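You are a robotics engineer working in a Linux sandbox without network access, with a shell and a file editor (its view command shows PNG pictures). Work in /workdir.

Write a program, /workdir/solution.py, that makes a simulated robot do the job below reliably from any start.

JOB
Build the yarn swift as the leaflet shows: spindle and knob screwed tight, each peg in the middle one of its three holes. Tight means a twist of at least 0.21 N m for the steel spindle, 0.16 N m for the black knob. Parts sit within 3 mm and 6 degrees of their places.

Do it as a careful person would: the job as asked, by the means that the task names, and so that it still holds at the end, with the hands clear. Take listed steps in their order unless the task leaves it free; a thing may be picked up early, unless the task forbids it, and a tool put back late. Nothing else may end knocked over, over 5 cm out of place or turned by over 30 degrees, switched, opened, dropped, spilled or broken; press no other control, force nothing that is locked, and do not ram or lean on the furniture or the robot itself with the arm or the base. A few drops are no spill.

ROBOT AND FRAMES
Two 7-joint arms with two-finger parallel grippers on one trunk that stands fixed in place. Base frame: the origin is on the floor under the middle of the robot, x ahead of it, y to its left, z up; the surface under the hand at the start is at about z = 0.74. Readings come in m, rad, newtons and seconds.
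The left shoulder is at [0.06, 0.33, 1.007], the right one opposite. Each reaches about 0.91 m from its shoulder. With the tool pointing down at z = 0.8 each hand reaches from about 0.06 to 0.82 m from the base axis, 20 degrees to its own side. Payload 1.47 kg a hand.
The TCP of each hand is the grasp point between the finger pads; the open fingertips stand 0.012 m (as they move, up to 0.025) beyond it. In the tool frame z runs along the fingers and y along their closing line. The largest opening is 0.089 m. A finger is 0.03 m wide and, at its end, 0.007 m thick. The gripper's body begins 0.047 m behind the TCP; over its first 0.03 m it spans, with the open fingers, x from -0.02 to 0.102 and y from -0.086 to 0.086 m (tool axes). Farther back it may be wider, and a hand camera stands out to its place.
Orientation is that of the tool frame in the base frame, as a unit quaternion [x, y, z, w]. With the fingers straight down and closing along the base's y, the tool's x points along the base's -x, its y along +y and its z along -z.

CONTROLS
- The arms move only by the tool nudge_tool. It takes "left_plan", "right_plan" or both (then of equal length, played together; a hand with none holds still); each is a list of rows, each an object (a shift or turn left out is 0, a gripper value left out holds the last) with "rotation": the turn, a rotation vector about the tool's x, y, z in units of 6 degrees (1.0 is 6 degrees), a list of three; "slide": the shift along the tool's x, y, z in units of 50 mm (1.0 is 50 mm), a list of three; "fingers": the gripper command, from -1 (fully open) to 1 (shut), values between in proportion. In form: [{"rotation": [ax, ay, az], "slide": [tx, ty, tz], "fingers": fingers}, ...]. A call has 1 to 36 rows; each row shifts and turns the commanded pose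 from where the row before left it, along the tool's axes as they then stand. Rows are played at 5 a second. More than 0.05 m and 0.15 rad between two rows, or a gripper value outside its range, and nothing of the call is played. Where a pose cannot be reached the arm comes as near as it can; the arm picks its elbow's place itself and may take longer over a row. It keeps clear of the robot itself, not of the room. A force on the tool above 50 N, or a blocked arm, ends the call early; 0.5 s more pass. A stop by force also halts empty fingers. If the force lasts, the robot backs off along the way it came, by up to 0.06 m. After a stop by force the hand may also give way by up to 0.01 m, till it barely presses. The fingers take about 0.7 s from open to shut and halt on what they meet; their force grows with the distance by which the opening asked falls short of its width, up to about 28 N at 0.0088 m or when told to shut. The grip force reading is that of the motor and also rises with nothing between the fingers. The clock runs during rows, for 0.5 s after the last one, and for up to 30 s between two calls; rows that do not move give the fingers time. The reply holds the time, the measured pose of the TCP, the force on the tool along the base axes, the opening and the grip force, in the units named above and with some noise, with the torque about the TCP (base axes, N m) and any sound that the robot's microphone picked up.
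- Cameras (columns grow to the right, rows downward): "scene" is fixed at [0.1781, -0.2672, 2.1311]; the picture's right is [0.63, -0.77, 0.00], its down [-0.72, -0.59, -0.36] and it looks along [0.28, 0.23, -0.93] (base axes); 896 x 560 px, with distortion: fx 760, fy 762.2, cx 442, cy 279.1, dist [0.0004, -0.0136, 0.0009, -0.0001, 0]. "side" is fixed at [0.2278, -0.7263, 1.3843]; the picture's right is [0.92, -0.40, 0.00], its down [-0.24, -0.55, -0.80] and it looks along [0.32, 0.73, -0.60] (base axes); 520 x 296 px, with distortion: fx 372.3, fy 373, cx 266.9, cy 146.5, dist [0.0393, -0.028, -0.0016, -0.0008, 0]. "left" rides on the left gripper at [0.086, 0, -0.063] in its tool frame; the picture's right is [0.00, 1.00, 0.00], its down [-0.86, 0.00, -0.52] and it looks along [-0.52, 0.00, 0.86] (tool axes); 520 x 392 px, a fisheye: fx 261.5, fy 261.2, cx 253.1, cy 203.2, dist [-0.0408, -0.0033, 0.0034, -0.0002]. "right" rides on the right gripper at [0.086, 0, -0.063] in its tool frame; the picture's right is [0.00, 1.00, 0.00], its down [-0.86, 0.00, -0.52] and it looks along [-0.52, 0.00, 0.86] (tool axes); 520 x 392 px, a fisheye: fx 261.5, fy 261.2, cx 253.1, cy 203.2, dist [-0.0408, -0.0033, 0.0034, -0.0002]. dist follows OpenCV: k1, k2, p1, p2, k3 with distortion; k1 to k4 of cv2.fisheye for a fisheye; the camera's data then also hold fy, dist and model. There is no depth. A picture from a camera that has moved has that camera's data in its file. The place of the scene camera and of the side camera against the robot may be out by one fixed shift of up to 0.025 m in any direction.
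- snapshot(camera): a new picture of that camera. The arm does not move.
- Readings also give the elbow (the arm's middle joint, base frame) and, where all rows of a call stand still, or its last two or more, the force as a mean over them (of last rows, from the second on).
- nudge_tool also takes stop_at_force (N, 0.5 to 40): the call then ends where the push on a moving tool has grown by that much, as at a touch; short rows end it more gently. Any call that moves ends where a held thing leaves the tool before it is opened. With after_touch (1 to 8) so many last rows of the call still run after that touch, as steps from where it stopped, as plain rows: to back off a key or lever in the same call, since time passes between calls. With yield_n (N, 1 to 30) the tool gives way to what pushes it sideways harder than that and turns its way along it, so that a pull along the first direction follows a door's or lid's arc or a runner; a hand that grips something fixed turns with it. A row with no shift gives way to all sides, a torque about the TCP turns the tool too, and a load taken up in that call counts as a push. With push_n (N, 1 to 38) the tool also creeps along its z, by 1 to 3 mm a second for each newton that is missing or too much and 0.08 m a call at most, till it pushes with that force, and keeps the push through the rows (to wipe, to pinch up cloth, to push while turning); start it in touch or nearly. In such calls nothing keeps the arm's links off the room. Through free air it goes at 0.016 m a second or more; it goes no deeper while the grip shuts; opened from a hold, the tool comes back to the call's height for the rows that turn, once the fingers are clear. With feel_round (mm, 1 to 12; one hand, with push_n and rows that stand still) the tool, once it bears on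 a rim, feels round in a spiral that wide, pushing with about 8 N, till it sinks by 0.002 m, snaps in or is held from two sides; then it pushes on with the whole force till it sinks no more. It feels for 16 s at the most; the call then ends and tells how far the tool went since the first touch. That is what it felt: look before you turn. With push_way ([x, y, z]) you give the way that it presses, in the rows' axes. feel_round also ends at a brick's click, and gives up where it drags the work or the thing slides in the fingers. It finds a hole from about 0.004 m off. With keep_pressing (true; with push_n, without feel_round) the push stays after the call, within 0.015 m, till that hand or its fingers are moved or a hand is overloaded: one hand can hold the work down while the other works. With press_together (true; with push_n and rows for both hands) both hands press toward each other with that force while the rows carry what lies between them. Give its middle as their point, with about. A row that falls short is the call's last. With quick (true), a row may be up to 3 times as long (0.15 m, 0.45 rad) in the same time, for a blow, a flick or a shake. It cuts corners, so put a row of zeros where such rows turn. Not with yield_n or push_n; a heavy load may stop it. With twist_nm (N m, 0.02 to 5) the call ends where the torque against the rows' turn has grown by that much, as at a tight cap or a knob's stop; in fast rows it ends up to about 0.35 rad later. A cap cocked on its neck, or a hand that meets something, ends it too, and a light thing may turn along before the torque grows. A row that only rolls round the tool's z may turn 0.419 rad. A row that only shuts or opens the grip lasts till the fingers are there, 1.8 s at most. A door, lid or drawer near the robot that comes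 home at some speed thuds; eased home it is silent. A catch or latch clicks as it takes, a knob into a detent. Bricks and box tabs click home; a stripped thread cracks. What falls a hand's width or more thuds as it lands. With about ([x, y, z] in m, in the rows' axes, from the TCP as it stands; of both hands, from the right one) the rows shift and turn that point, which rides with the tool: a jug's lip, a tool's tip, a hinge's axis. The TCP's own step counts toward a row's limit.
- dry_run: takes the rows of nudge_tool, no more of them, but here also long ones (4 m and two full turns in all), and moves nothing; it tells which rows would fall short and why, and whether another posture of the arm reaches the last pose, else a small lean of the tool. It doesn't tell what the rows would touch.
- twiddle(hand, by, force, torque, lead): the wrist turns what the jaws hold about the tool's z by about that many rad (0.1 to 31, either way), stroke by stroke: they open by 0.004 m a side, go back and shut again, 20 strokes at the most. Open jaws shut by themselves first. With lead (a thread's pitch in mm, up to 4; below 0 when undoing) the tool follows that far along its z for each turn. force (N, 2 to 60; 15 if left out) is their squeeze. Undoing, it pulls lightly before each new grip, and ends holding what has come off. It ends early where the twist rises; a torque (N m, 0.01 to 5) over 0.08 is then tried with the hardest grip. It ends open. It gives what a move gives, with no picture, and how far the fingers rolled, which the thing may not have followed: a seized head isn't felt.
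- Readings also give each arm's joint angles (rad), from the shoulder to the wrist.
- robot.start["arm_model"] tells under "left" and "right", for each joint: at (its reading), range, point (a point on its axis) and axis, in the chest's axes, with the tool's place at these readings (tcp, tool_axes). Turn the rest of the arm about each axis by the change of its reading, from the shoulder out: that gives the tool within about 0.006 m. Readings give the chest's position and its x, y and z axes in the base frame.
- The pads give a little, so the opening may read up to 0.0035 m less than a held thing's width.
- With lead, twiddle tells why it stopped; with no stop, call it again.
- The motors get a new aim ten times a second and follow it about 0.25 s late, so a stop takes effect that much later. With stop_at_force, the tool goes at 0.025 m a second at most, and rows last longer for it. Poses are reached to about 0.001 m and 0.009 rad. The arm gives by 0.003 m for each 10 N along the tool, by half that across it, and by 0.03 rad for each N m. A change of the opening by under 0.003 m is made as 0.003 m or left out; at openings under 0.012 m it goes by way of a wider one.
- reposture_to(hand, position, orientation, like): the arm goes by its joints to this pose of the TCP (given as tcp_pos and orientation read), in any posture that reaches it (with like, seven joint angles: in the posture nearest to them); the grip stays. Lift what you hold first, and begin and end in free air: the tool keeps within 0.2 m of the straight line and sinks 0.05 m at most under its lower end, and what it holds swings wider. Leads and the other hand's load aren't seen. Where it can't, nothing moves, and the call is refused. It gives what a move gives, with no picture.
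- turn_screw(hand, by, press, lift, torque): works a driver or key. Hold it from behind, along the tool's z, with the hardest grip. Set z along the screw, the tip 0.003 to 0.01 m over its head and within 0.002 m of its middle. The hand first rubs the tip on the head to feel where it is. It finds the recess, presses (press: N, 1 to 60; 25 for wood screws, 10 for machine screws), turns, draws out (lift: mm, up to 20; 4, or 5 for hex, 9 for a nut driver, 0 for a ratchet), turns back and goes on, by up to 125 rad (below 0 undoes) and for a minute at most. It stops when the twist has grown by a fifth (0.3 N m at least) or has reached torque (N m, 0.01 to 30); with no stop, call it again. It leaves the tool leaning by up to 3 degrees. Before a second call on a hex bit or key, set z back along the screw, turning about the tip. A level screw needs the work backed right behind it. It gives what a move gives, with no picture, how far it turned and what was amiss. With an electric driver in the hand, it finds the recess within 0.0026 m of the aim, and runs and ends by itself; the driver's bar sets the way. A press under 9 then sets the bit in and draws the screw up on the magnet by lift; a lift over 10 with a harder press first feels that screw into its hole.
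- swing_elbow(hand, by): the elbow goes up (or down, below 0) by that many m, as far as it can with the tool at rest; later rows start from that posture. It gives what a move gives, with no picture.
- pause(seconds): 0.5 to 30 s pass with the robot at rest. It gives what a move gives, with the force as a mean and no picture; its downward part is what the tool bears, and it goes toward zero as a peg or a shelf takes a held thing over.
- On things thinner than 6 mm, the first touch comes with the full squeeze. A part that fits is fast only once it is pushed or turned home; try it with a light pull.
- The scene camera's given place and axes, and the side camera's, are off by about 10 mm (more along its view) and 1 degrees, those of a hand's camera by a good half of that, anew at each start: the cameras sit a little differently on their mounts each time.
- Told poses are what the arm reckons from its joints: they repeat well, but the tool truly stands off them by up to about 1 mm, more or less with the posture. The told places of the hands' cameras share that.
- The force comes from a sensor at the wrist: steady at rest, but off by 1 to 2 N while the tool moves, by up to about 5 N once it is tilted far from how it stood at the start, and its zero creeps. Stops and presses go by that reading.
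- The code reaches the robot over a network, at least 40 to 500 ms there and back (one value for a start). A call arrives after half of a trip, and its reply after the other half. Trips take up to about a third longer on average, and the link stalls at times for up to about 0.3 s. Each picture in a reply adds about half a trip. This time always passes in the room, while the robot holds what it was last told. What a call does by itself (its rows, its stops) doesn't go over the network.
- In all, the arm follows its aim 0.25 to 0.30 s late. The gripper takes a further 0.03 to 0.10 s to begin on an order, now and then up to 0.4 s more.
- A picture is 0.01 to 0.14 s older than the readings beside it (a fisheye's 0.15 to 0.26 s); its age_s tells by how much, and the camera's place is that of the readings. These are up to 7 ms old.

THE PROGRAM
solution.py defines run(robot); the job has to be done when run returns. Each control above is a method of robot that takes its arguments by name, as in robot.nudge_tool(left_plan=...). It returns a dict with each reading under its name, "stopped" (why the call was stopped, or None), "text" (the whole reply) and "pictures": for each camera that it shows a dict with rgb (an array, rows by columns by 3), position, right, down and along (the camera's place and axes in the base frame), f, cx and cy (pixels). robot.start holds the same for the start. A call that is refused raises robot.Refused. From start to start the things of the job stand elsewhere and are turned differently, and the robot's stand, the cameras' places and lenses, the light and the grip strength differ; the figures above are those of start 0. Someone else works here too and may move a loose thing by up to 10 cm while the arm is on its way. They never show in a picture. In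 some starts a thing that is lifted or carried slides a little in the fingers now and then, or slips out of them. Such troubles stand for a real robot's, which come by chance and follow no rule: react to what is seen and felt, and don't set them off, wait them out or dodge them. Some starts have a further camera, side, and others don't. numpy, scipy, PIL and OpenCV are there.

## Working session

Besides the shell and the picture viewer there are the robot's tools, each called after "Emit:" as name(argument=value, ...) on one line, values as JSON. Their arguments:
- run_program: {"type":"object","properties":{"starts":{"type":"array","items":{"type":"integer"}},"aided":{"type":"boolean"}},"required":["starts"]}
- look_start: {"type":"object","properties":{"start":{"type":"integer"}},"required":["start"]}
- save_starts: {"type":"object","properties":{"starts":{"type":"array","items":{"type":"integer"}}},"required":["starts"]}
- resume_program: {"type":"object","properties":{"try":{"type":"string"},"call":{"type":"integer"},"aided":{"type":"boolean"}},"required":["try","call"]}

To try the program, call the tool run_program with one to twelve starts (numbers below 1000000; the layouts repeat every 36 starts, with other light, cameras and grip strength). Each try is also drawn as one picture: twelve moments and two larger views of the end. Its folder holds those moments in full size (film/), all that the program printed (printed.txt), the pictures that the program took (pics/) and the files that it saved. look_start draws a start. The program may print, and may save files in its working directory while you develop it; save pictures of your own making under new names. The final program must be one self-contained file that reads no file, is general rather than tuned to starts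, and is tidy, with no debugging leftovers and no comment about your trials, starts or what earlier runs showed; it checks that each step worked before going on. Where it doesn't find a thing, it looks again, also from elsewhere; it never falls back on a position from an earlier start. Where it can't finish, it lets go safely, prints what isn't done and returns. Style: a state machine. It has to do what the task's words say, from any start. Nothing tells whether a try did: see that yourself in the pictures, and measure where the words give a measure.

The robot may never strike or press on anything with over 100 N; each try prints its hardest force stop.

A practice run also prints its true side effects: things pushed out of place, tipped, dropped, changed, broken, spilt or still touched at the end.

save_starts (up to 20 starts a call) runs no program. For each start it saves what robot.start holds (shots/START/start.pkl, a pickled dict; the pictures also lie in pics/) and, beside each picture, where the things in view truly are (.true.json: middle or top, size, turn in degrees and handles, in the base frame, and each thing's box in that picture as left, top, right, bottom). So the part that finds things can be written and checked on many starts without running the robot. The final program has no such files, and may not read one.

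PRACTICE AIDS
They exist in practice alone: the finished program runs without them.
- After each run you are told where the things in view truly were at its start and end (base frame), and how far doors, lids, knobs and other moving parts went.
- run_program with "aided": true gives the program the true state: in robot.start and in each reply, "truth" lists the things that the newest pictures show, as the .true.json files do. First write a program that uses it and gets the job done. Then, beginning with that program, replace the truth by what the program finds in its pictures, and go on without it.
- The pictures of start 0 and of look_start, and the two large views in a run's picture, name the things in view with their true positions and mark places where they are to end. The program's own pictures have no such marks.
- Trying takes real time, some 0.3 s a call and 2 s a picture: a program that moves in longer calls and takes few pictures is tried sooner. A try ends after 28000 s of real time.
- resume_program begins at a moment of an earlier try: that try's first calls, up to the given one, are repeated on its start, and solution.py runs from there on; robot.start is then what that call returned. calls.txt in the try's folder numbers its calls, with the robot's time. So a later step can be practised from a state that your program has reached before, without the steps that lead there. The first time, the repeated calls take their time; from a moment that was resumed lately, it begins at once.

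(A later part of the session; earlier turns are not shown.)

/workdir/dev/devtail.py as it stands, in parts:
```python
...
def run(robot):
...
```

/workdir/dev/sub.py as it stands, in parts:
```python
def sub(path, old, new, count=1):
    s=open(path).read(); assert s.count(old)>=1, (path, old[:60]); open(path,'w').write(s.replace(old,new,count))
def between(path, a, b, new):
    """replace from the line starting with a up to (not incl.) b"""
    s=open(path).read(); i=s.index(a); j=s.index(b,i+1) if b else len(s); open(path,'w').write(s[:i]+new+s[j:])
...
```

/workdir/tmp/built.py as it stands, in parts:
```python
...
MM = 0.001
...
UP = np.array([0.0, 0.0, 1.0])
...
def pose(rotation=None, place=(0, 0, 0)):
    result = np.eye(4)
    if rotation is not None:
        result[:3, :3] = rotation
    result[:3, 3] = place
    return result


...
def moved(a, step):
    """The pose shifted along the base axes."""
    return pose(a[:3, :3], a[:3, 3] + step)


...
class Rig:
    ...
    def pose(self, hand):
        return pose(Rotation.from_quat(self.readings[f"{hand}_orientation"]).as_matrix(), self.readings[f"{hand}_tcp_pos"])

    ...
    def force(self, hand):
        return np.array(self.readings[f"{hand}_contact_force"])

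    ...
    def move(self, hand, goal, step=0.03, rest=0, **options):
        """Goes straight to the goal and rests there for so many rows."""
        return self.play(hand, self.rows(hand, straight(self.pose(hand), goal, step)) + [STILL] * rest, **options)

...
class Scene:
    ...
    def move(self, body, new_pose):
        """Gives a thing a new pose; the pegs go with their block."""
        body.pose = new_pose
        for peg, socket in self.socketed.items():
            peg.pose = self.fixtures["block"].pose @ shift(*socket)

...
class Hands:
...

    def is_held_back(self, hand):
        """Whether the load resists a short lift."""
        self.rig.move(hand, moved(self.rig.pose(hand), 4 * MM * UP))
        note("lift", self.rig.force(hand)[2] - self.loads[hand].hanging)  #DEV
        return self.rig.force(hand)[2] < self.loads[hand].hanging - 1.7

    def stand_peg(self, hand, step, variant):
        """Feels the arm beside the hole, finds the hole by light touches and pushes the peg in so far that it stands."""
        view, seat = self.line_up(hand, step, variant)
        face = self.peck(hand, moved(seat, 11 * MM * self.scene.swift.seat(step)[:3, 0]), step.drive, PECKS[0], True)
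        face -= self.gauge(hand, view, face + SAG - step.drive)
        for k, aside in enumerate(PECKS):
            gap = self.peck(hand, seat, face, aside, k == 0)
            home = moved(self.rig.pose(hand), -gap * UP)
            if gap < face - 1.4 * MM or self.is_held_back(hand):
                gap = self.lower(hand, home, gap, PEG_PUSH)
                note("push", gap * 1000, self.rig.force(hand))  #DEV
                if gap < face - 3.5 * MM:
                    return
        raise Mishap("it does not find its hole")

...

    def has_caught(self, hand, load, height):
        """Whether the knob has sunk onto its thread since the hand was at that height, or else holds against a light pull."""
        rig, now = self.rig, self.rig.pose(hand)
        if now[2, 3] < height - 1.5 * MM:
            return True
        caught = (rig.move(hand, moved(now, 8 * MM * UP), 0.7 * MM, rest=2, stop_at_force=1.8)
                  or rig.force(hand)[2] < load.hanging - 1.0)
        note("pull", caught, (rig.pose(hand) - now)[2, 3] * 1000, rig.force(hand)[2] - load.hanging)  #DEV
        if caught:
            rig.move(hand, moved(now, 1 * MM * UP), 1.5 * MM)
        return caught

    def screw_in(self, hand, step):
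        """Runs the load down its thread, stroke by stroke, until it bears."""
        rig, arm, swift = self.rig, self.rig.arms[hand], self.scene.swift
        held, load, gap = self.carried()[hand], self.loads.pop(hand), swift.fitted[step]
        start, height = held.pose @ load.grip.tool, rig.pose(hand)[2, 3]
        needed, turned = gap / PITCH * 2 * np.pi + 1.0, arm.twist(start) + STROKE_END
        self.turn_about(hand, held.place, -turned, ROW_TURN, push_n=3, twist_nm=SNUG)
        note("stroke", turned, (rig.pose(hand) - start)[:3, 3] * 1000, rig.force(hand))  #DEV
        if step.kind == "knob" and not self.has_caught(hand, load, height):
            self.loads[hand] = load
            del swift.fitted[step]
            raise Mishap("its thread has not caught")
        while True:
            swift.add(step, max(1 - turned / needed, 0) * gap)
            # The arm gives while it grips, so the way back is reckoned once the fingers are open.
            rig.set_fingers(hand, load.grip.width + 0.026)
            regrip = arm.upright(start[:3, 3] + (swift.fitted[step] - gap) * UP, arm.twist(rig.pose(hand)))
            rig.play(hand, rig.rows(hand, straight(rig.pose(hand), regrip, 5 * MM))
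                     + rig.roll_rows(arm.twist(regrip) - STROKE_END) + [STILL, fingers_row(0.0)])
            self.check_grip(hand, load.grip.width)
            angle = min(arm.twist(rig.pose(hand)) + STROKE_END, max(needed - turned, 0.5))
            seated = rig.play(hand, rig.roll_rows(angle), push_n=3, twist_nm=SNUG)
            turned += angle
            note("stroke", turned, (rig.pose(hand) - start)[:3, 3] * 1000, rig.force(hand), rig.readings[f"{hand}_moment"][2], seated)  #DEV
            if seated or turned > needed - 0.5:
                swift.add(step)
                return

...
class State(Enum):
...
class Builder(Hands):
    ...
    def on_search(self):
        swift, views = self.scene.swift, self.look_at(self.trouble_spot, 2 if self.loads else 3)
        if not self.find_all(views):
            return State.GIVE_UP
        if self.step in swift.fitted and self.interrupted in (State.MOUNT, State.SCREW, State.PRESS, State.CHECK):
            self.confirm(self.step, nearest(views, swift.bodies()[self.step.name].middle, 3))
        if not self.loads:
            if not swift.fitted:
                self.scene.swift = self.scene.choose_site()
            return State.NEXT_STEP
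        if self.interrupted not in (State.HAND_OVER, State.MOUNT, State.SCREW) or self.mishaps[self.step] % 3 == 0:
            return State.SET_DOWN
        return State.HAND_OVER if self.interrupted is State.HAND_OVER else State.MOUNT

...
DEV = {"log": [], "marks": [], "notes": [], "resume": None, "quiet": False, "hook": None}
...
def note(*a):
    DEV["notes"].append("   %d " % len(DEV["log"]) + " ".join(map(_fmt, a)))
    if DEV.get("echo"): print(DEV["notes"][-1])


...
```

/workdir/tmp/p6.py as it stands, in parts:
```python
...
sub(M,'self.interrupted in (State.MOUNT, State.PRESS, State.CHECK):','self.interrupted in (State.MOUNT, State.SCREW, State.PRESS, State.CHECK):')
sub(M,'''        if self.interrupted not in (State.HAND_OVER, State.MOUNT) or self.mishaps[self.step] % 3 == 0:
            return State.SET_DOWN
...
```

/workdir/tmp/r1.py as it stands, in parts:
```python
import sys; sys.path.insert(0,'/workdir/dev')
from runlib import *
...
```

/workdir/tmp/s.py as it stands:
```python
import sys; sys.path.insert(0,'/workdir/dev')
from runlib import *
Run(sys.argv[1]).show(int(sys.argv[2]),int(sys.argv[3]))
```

```bash
cd /workdir; cat > tmp/p18.py <<'E'
import sys; sys.path.insert(0,'/workdir/dev')
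from sub import *
sub(K,'''    def is_held_back(self, hand):
        """Whether the load resists a short lift."""
        self.rig.move(hand, moved(self.rig.pose(hand), 4 * MM * UP))
        note("lift", self.rig.force(hand)[2] - self.loads[hand].hanging)  #DEV
        return self.rig.force(hand)[2] < self.loads[hand].hanging - 1.7
''','''    def is_held_back(self, hand, load):
        """Whether the load resists a short lift."""
        self.rig.move(hand, moved(self.rig.pose(hand), 4 * MM * UP))
        note("lift", self.rig.force(hand)[2] - load.hanging)  #DEV
        return self.rig.force(hand)[2] < load.hanging - 1.7
''')
sub(K,'or self.is_held_back(hand):','or self.is_held_back(hand, self.loads[hand]):')
between(K,'    def has_caught(','    def screw_in(','''    def has_caught(self, hand, load, height):
        """Whether the knob has sunk onto its thread since the hand was at that height, or else resists a lift."""
        if self.rig.pose(hand)[2, 3] < height - 1.5 * MM:
            return True
        if not self.is_held_back(hand, load):
            return False
        self.rig.move(hand, moved(self.rig.pose(hand), -3 * MM * UP))
        return True

''')
sub(M,'if self.interrupted not in (State.HAND_OVER, State.MOUNT, State.SCREW) or','if self.interrupted not in (State.HAND_OVER, State.MOUNT) or')
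E
cp -r src tmp/src_before_p18; cat dev/sub.py; python3 tmp/p18.py; diff -r tmp/src_before_p18 src; grep -n -E "MISHAP|MARK" runs/060_start134/notes.txt | tail -42
```

```text
def sub(path, old, new, count=1):
    s=open(path).read(); assert s.count(old)>=1, (path, old[:60]); open(path,'w').write(s.replace(old,new,count))
def between(path, a, b, new):
    """replace from the line starting with a up to (not incl.) b"""
    s=open(path).read(); i=s.index(a); j=s.index(b,i+1) if b else len(s); open(path,'w').write(s[:i]+new+s[j:])
G,V,A,P,S,K,M=['/workdir/src/'+n for n in ('a_geometry.py','b_vision.py','c_arms.py','d_plan.py','e_scene.py','f_skills.py','g_machine.py')]
diff -r tmp/src_before_p18/f_skills.py src/f_skills.py
346c346
<     def is_held_back(self, hand):
---
>     def is_held_back(self, hand, load):
349,350c349,350
<         note("lift", self.rig.force(hand)[2] - self.loads[hand].hanging)  #DEV
<         return self.rig.force(hand)[2] < self.loads[hand].hanging - 1.7
---
>         note("lift", self.rig.force(hand)[2] - load.hanging)  #DEV
>         return self.rig.force(hand)[2] < load.hanging - 1.7
360c360
<             if gap < face - 1.4 * MM or self.is_held_back(hand):
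---
>             if gap < face - 1.4 * MM or self.is_held_back(hand, self.loads[hand]):
395,397c395,396
<         """Whether the knob has sunk onto its thread since the hand was at that height, or else holds against a light pull."""
<         rig, now = self.rig, self.rig.pose(hand)
<         if now[2, 3] < height - 1.5 * MM:
---
>         """Whether the knob has sunk onto its thread since the hand was at that height, or else resists a lift."""
>         if self.rig.pose(hand)[2, 3] < height - 1.5 * MM:
399,404c398,401
<         caught = (rig.move(hand, moved(now, 8 * MM * UP), 0.7 * MM, rest=2, stop_at_force=1.8)
<                   or rig.force(hand)[2] < load.hanging - 1.0)
<         note("pull", caught, (rig.pose(hand) - now)[2, 3] * 1000, rig.force(hand)[2] - load.hanging)  #DEV
<         if caught:
<             rig.move(hand, moved(now, 1 * MM * UP), 1.5 * MM)
<         return caught
---
>         if not self.is_held_back(hand, load):
>             return False
>         self.rig.move(hand, moved(self.rig.pose(hand), -3 * MM * UP))
>         return True
diff -r tmp/src_before_p18/g_machine.py src/g_machine.py
396c396
<         if self.interrupted not in (State.HAND_OVER, State.MOUNT, State.SCREW) or self.mishaps[self.step] % 3 == 0:
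---
>         if self.interrupted not in (State.HAND_OVER, State.MOUNT) or self.mishaps[self.step] % 3 == 0:
13:   32 MISHAP the knob is not where it was
433:   514 MISHAP it does not find its hole
473:   568 MISHAP it does not find its hole
```

```bash
cd /workdir; sed -n 395,520p runs/060_start134/notes.txt | cut -c1-150; cat dev/build.py
```

```text
466 t=1090 MOUNT peg 3
   468 cross beech arm 0.91 184 202
   468 cross beech foot 0.95 151 154
   468 swift [-0.50 -0.97 0.0] [140.7 -127.6 -65.4 25.8]
   471 grip 28.10 27.70 [0.40 -0.50 -0.60]
   473 slid? 0.37 11 20 0.67 14 20
   473   ERR peg [-2.1 2.1 -4.3] tilt 1 5.01
   473 load 1 [-3.2 0.03 4.5] [0.04 -4.7 0.00] 0.67 14
   473 cross beech arm 0.87 198 219
   473 cross beech foot 0.79 63 69
   473 swift [0.63 1.5 0.0] [141.2 -127.6 -65.2 25.3]
   473 aim beech arm [0.54 -0.43 -0.00] 1.00 93
   478 gap 10.35 [-0.10 0.60 1.1]
   478 gauge -4.15
   478   ERR peg [1.3 -8.8 24.8] tilt 4 4.87
   478 load 1 [1.7 -0.03 0.04] [0.11 0.14 -0.00] 0.56 14
   483 gap 14.18 [0.10 0.60 0.60]
   484 lift -0.30
   486 gap 14.08 [0.10 0.50 1.1]
   487 lift -0.20
   489 gap 14.58 [0.0 0.50 1.3]
   490 lift -0.20
   492 gap 14.18 [0.0 0.50 1.2]
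   493 lift 0.00
   495 gap 14.38 [0.0 0.30 0.80]
   496 lift -0.20
   498 gap 13.98 [0.0 0.50 1.0]
   499 lift -0.20
   501 gap 14.38 [0.0 0.60 0.90]
   502 lift -0.10
   504 gap 14.28 [0.10 0.40 0.50]
   505 lift -0.10
   507 gap 14.38 [0.0 0.40 0.70]
   508 lift -0.10
   510 gap 14.38 [0.0 0.70 0.70]
   511 lift 0.20
   513 gap 14.38 [0.0 0.70 0.60]
   514 lift -0.30
   514 MISHAP it does not find its hole
514 t=1160 RECOVER peg 3
517 t=1167 SEARCH peg 3
   521 cross beech arm 0.78 451 537
   521 cross beech foot 0.85 181 202
   521 missing []
521 t=1174 MOUNT peg 3
   523 cross beech arm 0.97 197 202
   523 cross beech foot 0.96 154 157
   523 swift [-0.55 -1.4 0.0] [140.8 -127.4 -65.6 25.3]
   525 grip 28.10 28.20 [0.30 -0.90 -0.60]
   527 slid? 0.53 10 15 0.72 11 16
   527 load 1 [0.20 0.05 -0.00] [-0.12 0.06 -0.00] 0.53 10
   527 cross beech arm 0.81 193 221
   527 cross beech foot 0.83 87 93
   527 swift [0.26 1.2 0.0] [141.7 -127.6 -65.3 25.4]
   527 aim beech arm [0.47 -0.28 -0.00] 0.97 84
   532 gap 14.48 [0.10 0.60 1.4]
   537 gap 14.28 [0.10 0.80 1.2]
   538 lift 0.10
   540 gap 14.28 [0.10 0.70 1.1]
   541 lift 0.10
   543 gap 14.18 [0.10 0.60 0.90]
   544 lift 0.00
   546 gap 14.28 [0.10 0.70 0.90]
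   547 lift 0.30
   549 gap 14.18 [0.10 0.90 0.70]
   550 lift -0.10
   552 gap 13.98 [-0.10 0.70 0.90]
   553 lift -0.10
   555 gap 14.08 [-0.10 0.70 1.1]
   556 lift -0.10
   558 gap 14.08 [0.10 0.80 0.60]
   559 lift 0.00
   561 gap 14.28 [0.10 0.50 0.50]
   562 lift -0.10
   564 gap 14.28 [0.10 0.80 0.80]
   565 lift -0.10
   567 gap 14.08 [0.10 0.90 1.0]
   568 lift 0.10
   568 MISHAP it does not find its hole
568 t=1242 RECOVER peg 3
571 t=1249 SEARCH peg 3
   575 cross beech arm 0.76 450 537
   575 cross beech foot 0.87 188 203
   575 missing []
575 t=1255 MOUNT peg 3
   577 cross beech arm 0.98 288 293
   577 cross beech foot 0.99 131 133
   577 swift [0.10 -2.1 0.0] [141.0 -127.6 -65.9 25.2]
   579 grip 28.10 27.50 [0.40 -0.80 -0.50]
   581 slid? 0.55 11 17 0.72 11 16
   581 load 1 [0.60 -0.05 0.01] [-0.08 0.02 -0.00] 0.55 11
   581 cross beech arm 0.81 190 220
   581 cross beech foot 0.84 89 94
   581 swift [-0.26 2.1 0.0] [141.3 -127.6 -65.4 25.2]
   581 aim beech arm [0.58 -0.38 -0.00] 0.98 84
   586 gap 14.68 [-0.10 0.60 1.2]
   591 gap 14.28 [0.20 0.80 1.0]
   592 lift -0.20
   594 gap 14.08 [-0.10 0.60 0.70]
   595 lift -0.20
   597 gap 14.38 [-0.10 0.80 0.70]
   598 lift -0.20
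   600 gap 14.28 [-0.20 0.60 0.70]
   601 lift -0.20
   603 gap 14.18 [-0.30 1.0 0.60]
   604 lift -0.10
   606 gap 11.88 [0.0 1.1 0.40]
   607 push 7.48 [-0.10 1.1 0.80]
607 t=1309 PRESS peg 3
   610 touch 8.80
   612 press 12 [0.60 -0.59 2.5] 1.40 [-2.8 2.7 11.2] [-1.5 -1.4 5.9]
   615 touch 3.80
   617 press 22 [0.10 -0.29 -0.10] 0.80 [-3.4 3.0 12.3] [-1.8 -1.4 6.5]
   620 touch 0.80
   622 press 32 [0.70 -0.89 -0.30] 0.10 [-5.5 6.0 15.8] [-2.1 -2.2 9.3]
   625 touch 1.00
627 t=1348 CHECK peg 3
   628 cross beech arm 0.68 168 218
   628 cross beech foot 0.91 95 98
   628 swift [1.0 -0.12 0.0] [141.3 -127.5 -65.8 24.7]
   628 check peg 3 [0.34 0.09 -0.94] 1.00 28 28
628 t=1348 TURN_ARMS peg 3
   628 turn walnut arm left 2.15 -107.86
   631 cross beech arm 0.89 123 137
   631 cross beech foot 0.91 87 95
   631 swift [-0.10 -1.1 0.0] [141.3 -127.6 -66.1 25.0]
"""build.py final | dev [extra.py] | resume RUN CALL [extra.py]"""
import sys,glob,re,pickle,zlib,base64
src=''.join(open(f).read() for f in sorted(glob.glob('/workdir/src/[a-z]_*.py')))
mode=sys.argv[1]
if mode=='final': out=''.join(l for l in src.splitlines(True) if not l.rstrip().endswith('#DEV'))
else:
    out=src+open('/workdir/dev/devtail.py').read(); rest=sys.argv[2:]
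    if mode=='resume':
        start,log,marks=pickle.load(open(f'/workdir/runs/{rest[0]}/log.pkl','rb'))
        n,state,blob=[m for m in marks if m[0]==int(rest[1])][0]
        first={k:start[k] for k in ('arm_model','chest axes','chest position')}; first['pictures']={h:{k:v for k,v in start['pictures'][h].items() if k!='rgb'} for h in ('left','right')}
        out+='\nDEV["resume"]=%r\n'%base64.b64encode(zlib.compress(pickle.dumps((first,state,blob)))); rest=rest[2:]; calls=open(f'/workdir/runs/{sys.argv[2]}/calls.txt').read().splitlines(); print('resume at',n,state,'-> call',n+len(calls)-len(log))
    for f in rest: out+='\n'+open(f).read()
open('/workdir/solution.py','w').write(out); compile(out,'solution.py','exec'); print(len(out.splitlines()),'lines')
```

```bash
cd /workdir; grep -E "^[0-9]+ t=" runs/060_start133/notes.txt | grep -i knob; cat dev/devtail.py | head -70; python3 dev/build.py resume 060_start133 253
```

```text
248 t=513 FETCH knob
253 t=523 MOUNT knob
260 t=536 SCREW knob
265 t=550 RECOVER knob
268 t=561 SEARCH knob
275 t=582 RECOVER knob
277 t=590 SEARCH knob
285 t=611 FETCH knob
296 t=651 FETCH knob
303 t=670 MOUNT knob
309 t=680 SCREW knob
334 t=759 CHECK knob
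335 t=759 TURN_ARMS knob
343 t=777 TIGHTEN knob


# ---- development wrapper (never in the final program) ----
import pickle, time, traceback, base64, zlib
DEV = {"log": [], "marks": [], "notes": [], "resume": None, "quiet": False, "hook": None}


def _fmt(v):
    if isinstance(v, (float, np.floating)): return "%.2f" % v
    if isinstance(v, np.ndarray): return "[" + " ".join("%.1f" % a if abs(a) >= 1 or a == 0 else "%.2f" % a for a in v.ravel()) + "]"
    return str(v)


def note(*a):
    DEV["notes"].append("   %d " % len(DEV["log"]) + " ".join(map(_fmt, a)))
    if DEV.get("echo"): print(DEV["notes"][-1])


def truth_note(rig, body):
    """how far the estimate is from the truth (aided runs)"""
    if not DEV["log"]: return
    T = [t for t in DEV["log"][-1][2].get("truth", []) if "centre" in t and body.kind in t["name"] and (body.kind != "peg" or "block" not in t["name"])]
    if T:
        t = min(T, key=lambda t: norm(body.middle - t["centre"])); d = (body.middle - t["centre"]) * 1000
        if norm(d) > 1.6: note("  ERR", body.kind, d, "tilt", t["tilt"], np.degrees(lean(body.pose)))


def yaw_note(rig, hand):
    if "truth" not in rig.readings: return ""
    T = rig.robot.snapshot(camera=hand)["truth"]
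    return " ".join("%s=%.0f" % (t["name"].split()[-1][:4], t["yaw"]) for t in T if any(k in t["name"] for k in ("spindle", "knob", "walnut foot")))


def _freeze(b):
    return pickle.dumps(_plain({k: v for k, v in vars(b).items() if k != "rig"} | {"mounts": b.rig.mounts}, {}))


def _plain(o, memo):
    if isinstance(o, Shape): return ("@shape", next(k for k, s in SHAPES.items() if s is o))
    if isinstance(o, Step): return ("@step", o.name)
    if isinstance(o, Enum): return ("@state", o.name)
    if isinstance(o, Counter): return ("@counter", [(_plain(k, memo), v) for k, v in o.items()])
    if isinstance(o, dict): return ("@dict", [(_plain(k, memo), _plain(v, memo)) for k, v in o.items()])
    if isinstance(o, (list, set, tuple)): return ("@" + type(o).__name__, [_plain(v, memo) for v in o])
    if type(o).__name__ == "View": return None
    if hasattr(o, "__dict__"):
        if id(o) in memo: return ("@ref", memo[id(o)])
        memo[id(o)] = n = len(memo)
        return ("@obj", type(o).__name__, n, _plain(vars(o), memo))
    return o


def _thaw(o, memo):
    if not isinstance(o, tuple): return o
    t = o[0]
    if t == "@shape": return SHAPES[o[1]]
    if t == "@step": return STEP[o[1]]
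    if t == "@state": return State[o[1]]
    if t == "@counter": return Counter({_thaw(k, memo): v for k, v in o[1]})
    if t == "@dict": return {_thaw(k, memo): _thaw(v, memo) for k, v in o[1]}
    if t == "@ref": return memo[o[1]]
    if t == "@obj":
        c = globals()[o[1]]
        x = memo[o[2]] = Scene() if c is Scene else object.__new__(c)
        vars(x).update(_thaw(o[3], memo)); return x
    return {"@list": list, "@set": set, "@tuple": tuple}[t](_thaw(v, memo) for v in o[1])


def mark(b, state):
    DEV["marks"].append((len(DEV["log"]), state.name, _freeze(b)))
resume at 253 MOUNT -> call 253
2746 lines
```

```bash
cd /workdir; sed -n 70,120p dev/devtail.py; cat > tmp/stop_after_knob.py <<'E'
def _main(b, state):
    orig = b.on_tighten
    def t():
        orig(); return State.DONE
    b.on_tighten = t
    b.run(state)
DEV["main"] = _main
E
python3 dev/build.py resume 060_start133 253 tmp/stop_after_knob.py
```

```text
    DEV["marks"].append((len(DEV["log"]), state.name, _freeze(b)))
    if state is not State.NEXT_STEP:
        DEV["notes"].append("%d t=%.0f %s %s" % (len(DEV["log"]), b.rig.readings.get("time_s", 0), state.name, b.step.name))
        if DEV.get("echo"): print(DEV["notes"][-1])
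    if DEV["hook"]: DEV["hook"](b, state)


def restore(robot, blob):
    b = Builder(robot); d = _thaw(pickle.loads(blob), {})
    b.rig.mounts = d.pop("mounts"); vars(b).update(d); return b


class Logger:
    def __init__(s, robot, start): s.robot, s.start, s.Refused = robot, start, robot.Refused
    def __getattr__(s, name):
        def f(**k):
            try: r = getattr(s.robot, name)(**k)
            except s.Refused as e:
                DEV["log"].append((name, k, str(e))); note("REFUSED", name, e); raise
            DEV["log"].append((name, k, r))
            for line in r["text"].split("\n"):
                if any(w in line for w in ("heard", "out of reach", "left the tool", "blocked", "fell short", "kept clear")): note("!!", line[:200])
            return r
        return f


def run(robot):
    t0 = time.time(); start = robot.start
    if DEV["resume"]:
        first, state, blob = pickle.loads(zlib.decompress(base64.b64decode(DEV["resume"])))
        start = {**first, **{k: v for k, v in start.items() if k != "pictures"}}
    try:
        lg = Logger(robot, start)
        if DEV["resume"]:
            lg.start = {**start, **lg.pause(seconds=0.5), "pictures": first["pictures"]}
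            b = restore(lg, blob)
            DEV.get("main", lambda b, s: b.run(s))(b, State[state])
        else: Builder(lg).run()
    except Exception:
        print(traceback.format_exc()[-700:])
    finally:
        print("calls", len(DEV["log"]), "real %.0f" % (time.time() - t0))
        open("notes.txt", "w").write("\n".join(DEV["notes"]) + "\n")
        pickle.dump((start, DEV["log"], DEV["marks"]), open("log.pkl", "wb"))
resume at 253 MOUNT -> call 253
2754 lines
```

Emit:
resume_program(try="060_start133", call=253, aided=true)

```text
start 133: the program ran to its end; ended at 714 s after 76 calls; force stops 0; side effects: sw arm1 is still touched; picture: runs/061_start133/film.png
truly, at the start (base frame, m): beech foot middle [0.613, -0.049, 0.753], turned 136.0 degrees; walnut foot middle [0.643, -0.191, 0.753], turned 5.0 degrees; beech arm middle [0.467, 0.192, 0.749], turned -82.0 degrees; walnut arm middle [0.426, -0.201, 0.749], turned 100.0 degrees; wooden spacer middle [0.716, -0.358, 0.753], turned 2.0 degrees; brass bearing ring middle [0.642, 0.079, 0.744], turned 149.0 degrees; brass bearing ring middle [0.662, -0.294, 0.744], turned -46.0 degrees; wooden peg middle [0.586, 0.207, 0.798], turned 120.0 degrees; wooden peg middle [0.611, 0.163, 0.798], turned 119.0 degrees; wooden peg middle [0.63, 0.231, 0.798], turned 119.0 degrees; wooden peg middle [0.654, 0.188, 0.798], turned 119.0 degrees; steel spindle middle [0.679, 0.306, 0.751], turned 101.0 degrees; black knob middle [0.741, -0.277, 0.75], turned 121.0 degrees; peg block middle [0.642, 0.21, 0.753], turned -61.0 degrees
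truly, at the end (base frame, m): beech foot middle [0.519, -0.105, 0.765], turned -153.0 degrees; walnut foot middle [0.519, -0.105, 0.765], turned -62.0 degrees; beech arm middle [0.529, -0.108, 0.836], turned -124.0 degrees; walnut arm middle [0.529, -0.108, 0.837], turned -34.0 degrees; wooden spacer middle [0.525, -0.107, 0.806], turned 35.0 degrees; brass bearing ring middle [0.528, -0.107, 0.823], turned 91.0 degrees; brass bearing ring middle [0.531, -0.109, 0.85], turned -66.0 degrees; wooden peg middle [0.586, 0.207, 0.798], turned 120.0 degrees; wooden peg middle [0.611, 0.163, 0.798], turned 119.0 degrees; wooden peg middle [0.63, 0.231, 0.798], turned 119.0 degrees; wooden peg middle [0.654, 0.188, 0.798], turned 119.0 degrees; steel spindle middle [0.526, -0.107, 0.811], turned -66.0 degrees; black knob middle [0.533, -0.109, 0.864], turned -164.0 degrees; peg block middle [0.642, 0.21, 0.753], turned -61.0 degrees; leaflet middle [0.88, 0.008, 0.873], turned -85.0 degrees
knob: its thread has not caught
knob: turned home with 0.25 N m
calls 76 real 412
```

View /workdir/runs/061_start133/film.png

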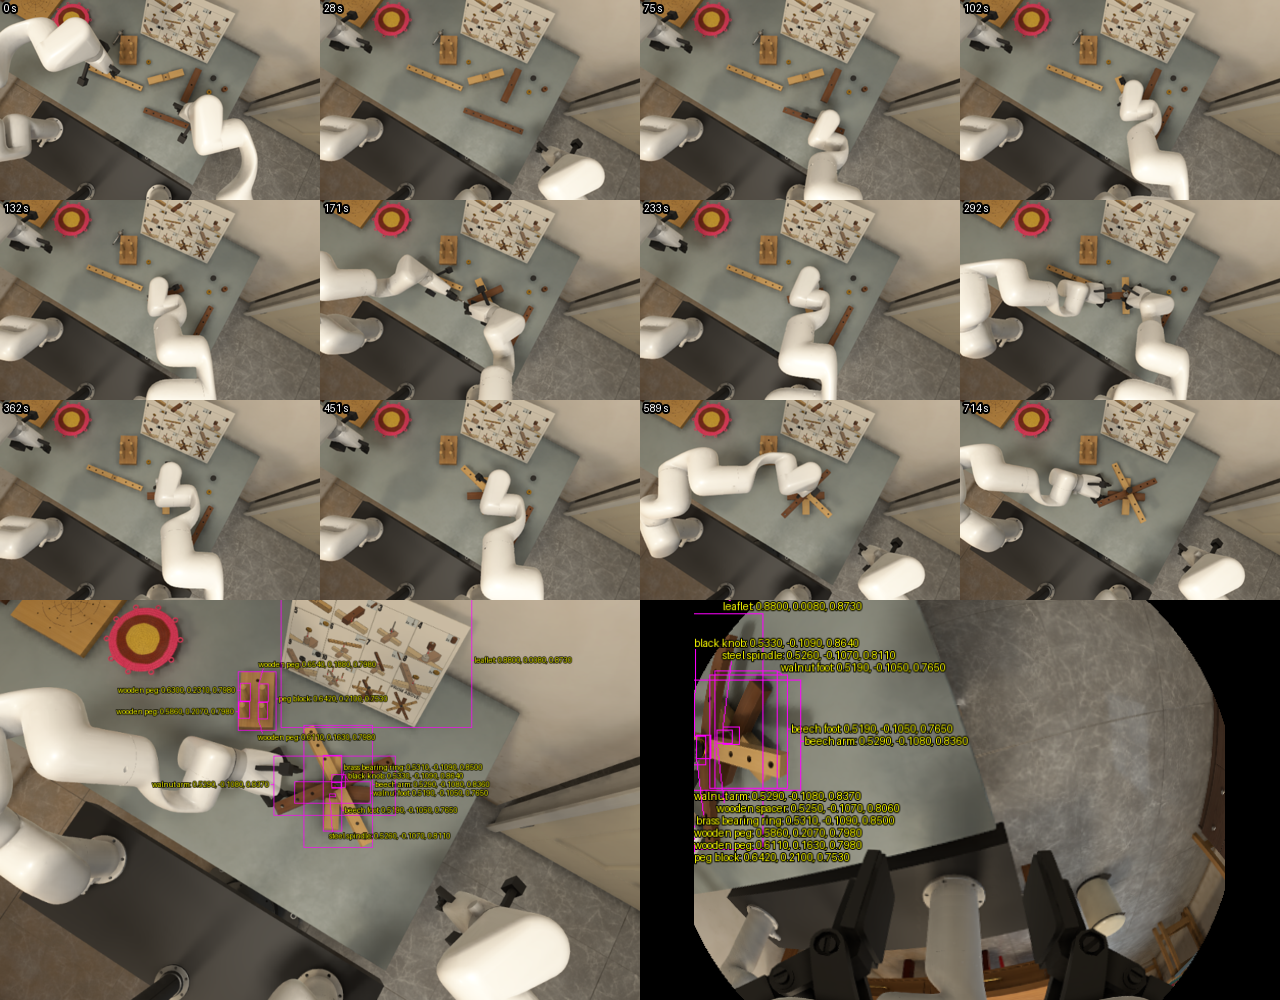

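```bash
cd /workdir; cat runs/061_start133/notes.txt | cut -c1-160; python3 tmp/s.py 061_start133 55 80 | cut -c1-170
```

```text
1 t=524 MOUNT knob
   3 slid? 0.82 18 22 1.00 23 23
   3   ERR knob [-3.2 2.1 0.96] tilt 0 0.18
   3 load 1 [1.3 0.14 0.04] [0.00 0.10 -0.00] 0.82 18
   3 cross beech arm 0.95 327 335
   3 cross beech foot 0.99 114 115
   3 swift [-0.57 -0.18 0.0] [30.6 121.5 75.5 165.3]
   3   ERR spindle [-1.7 0.14 0.00] tilt 0 0.00
   3 aim spindle [0.19 0.12 0.00] 0.83 22
   7 gap 2.96 [0.30 -0.10 -0.10]
7 t=536 SCREW knob
   8 stroke 4.53 [0.42 -0.70 -0.28] [0.70 -1.0 4.1]
   9 lift 0.10
   9 MISHAP its thread has not caught
9 t=544 RECOVER knob
10 t=546 SEARCH knob
   14 cross beech arm 0.86 659 733
   14 cross beech foot 0.84 211 241
   14 missing []
14 t=555 SET_DOWN knob
   16 slid? 0.81 18 22 0.96 21 22
   16   ERR knob [1.3 2.1 0.44] tilt 0 0.17
   16 load 1 [0.03 0.04 0.02] [-0.01 0.13 0.00] 0.81 18
   18 put 0.24
19 t=566 FETCH knob
   19 plan left left 0.96 0.00 3.24 60.00
   22 sight knob [-0.71 -2.3 0.00] 0.97 42
   24 grip 29.90 27.40 [-0.60 -0.30 0.10]
   25 weight 0.90
25 t=582 MOUNT knob
   27 load 1 [0.43 -0.04 0.02] [-0.01 0.10 0.00] 0.94 22
   27 cross beech arm 0.92 394 416
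   27 cross beech foot 0.91 120 129
   27 swift [0.52 -1.0 0.0] [30.5 121.8 75.5 165.2]
   27 aim spindle [0.22 0.47 -0.00] 1.00 17
   32 gap -0.12 [-0.20 -0.30 0.0]
32 t=593 SCREW knob
   33 stroke 4.69 [-0.26 -0.50 -0.60] [-0.80 -0.20 2.3]
   34 lift -3.40
   38 stroke 9.92 [0.14 -0.10 -1.8] [-1.7 1.2 3.4] 0.05 False
   41 stroke 15.17 [0.64 0.70 -4.4] [-2.0 0.70 2.6] 0.04 False
   44 stroke 20.41 [-0.46 -1.2 -4.7] [0.20 -1.5 2.1] 0.03 False
   47 stroke 25.65 [-0.86 -0.70 -3.8] [-0.50 -0.20 1.7] 0.03 False
   50 stroke 30.88 [0.34 0.20 -5.3] [0.0 -0.90 2.2] 0.04 False
   53 stroke 36.13 [-0.56 0.00 -6.6] [-0.30 -0.10 2.4] 0.02 False
   56 stroke 41.21 [0.54 0.60 -7.5] [-0.40 -0.20 -0.30] -0.05 True
57 t=670 CHECK knob
   58 cross beech arm 0.91 412 437
   58 cross beech foot 0.97 109 112
   58 swift [0.51 1.2 0.0] [23.2 114.3 62.9 152.6]
   58 check knob [0.37 0.35 -1.4] 0.95 40 42
58 t=670 TIGHTEN knob
   58 tighten plan 6.09 12
   60 cross beech arm 0.99 458 461
   60 cross beech foot 1.00 93 94
   60 swift [-0.57 0.33 0.0] [23.1 114.5 62.9 152.6]
   62 grip 38.20 28.00 [-0.10 -0.30 -0.30]
   64 cross beech arm 0.86 433 476
   64 cross beech foot 0.93 102 109
   64 swift [-0.33 0.94 0.0] [23.2 114.6 63.0 152.8]
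   66 grip 29.20 28.00 [1.1 -0.20 -0.70]
   68 torque 0.25 0.01 45.13 foot=-66 spin=-67 knob=-165
   70 grip 28.80 27.60 [1.1 -0.50 -0.70]
   72 torque 0.29 0.01 4.10 foot=-66 spin=-69 knob=-168
   74 cross beech arm 0.62 276 381
   74 cross beech foot 0.91 103 110
55 nudge l 16 {} t666.0 [ 521.2 -100.   874.4] F [-0.5, 0.2, -0.7] M [-0.01, -0.05, 0.0] w29.5 
56 nudge l 13 {'push_n': 3, 'twist_nm': 0.13} t667.7 [ 521.4 -100.1  874. ] F [-0.4, -0.2, -0.3] M [-0.02, 0.07, -0.05] w28.4 stopped in row 5 (left hand): the torque gre
57 nudge l 8 {} t670.1 [ 521.9 -100.   934.3] F [-0.1, -0.2, 0.2] M [0.03, -0.01, 0.01] w51.8 
58 snap left
59 nudge l 20 {} t675.4 [479.1  -7.6 876. ] F [-0.4, -0.3, 0.1] M [0.05, -0.03, 0.07] w54.7 
60 snap left
61 nudge l 25 {'stop_at_force': 4} t681.3 [478.7  -7.4 768.9] F [-0.3, -0.4, 0.0] M [0.04, -0.03, 0.06] w54.7 
62 nudge l 1 {} t682.8 [478.7  -7.4 769. ] F [-0.1, -0.3, -0.3] M [-0.01, -0.07, 0.07] w38.2 
63 nudge r 16 {} t687.6 [ 520.9 -100.7  928.7] F [0.7, -0.3, -0.9] M [0.05, 0.1, 0.01] w60.1 
64 snap right
65 nudge r 15 {'stop_at_force': 4} t691.5 [520.5 -99.8 873.8] F [0.8, -0.2, -0.6] M [0.04, 0.12, 0.01] w60.1 
66 nudge r 1 {} t692.7 [520.6 -99.7 873.9] F [1.1, -0.2, -0.7] M [0.04, 0.11, 0.01] w29.2 
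67 nudge r 21 {'twist_nm': 0.36} t699.9 [520.4 -99.6 873.8] F [0.9, -0.7, -0.6] M [0.05, 0.13, 0.26] w29.2 
68 snap right
69 nudge r 8 {} t702.4 [520.5 -99.6 873.9] F [0.7, -0.6, -0.8] M [0.08, 0.1, 0.01] w60.5 
70 nudge r 1 {} t704.1 [520.6 -99.6 873.9] F [1.1, -0.5, -0.7] M [0.08, 0.09, 0.0] w28.8 
71 nudge r 21 {'twist_nm': 0.36} t705.3 [520.6 -99.6 873.9] F [0.8, -0.2, -0.8] M [0.04, 0.1, -0.11] w28.8 stopped in row 3 (right hand): the torque grew by the amount as
72 snap right
73 nudge r 8 {} t708.0 [520.6 -99.3 933.7] F [0.6, -0.7, -1.1] M [0.1, 0.09, 0.01] w60.1 
74 snap right
75 nudge r 12 {} t711.5 [ 380.8 -440.9 1031.5] F [0.6, -0.4, -0.8] M [0.07, 0.09, 0.0] w60.1 
76 nudge l 8 {} t713.9 [478.9  -6.6 828.6] F [-0.6, 0.4, -1.9] M [0.0, -0.15, -0.03] w54.4 
```

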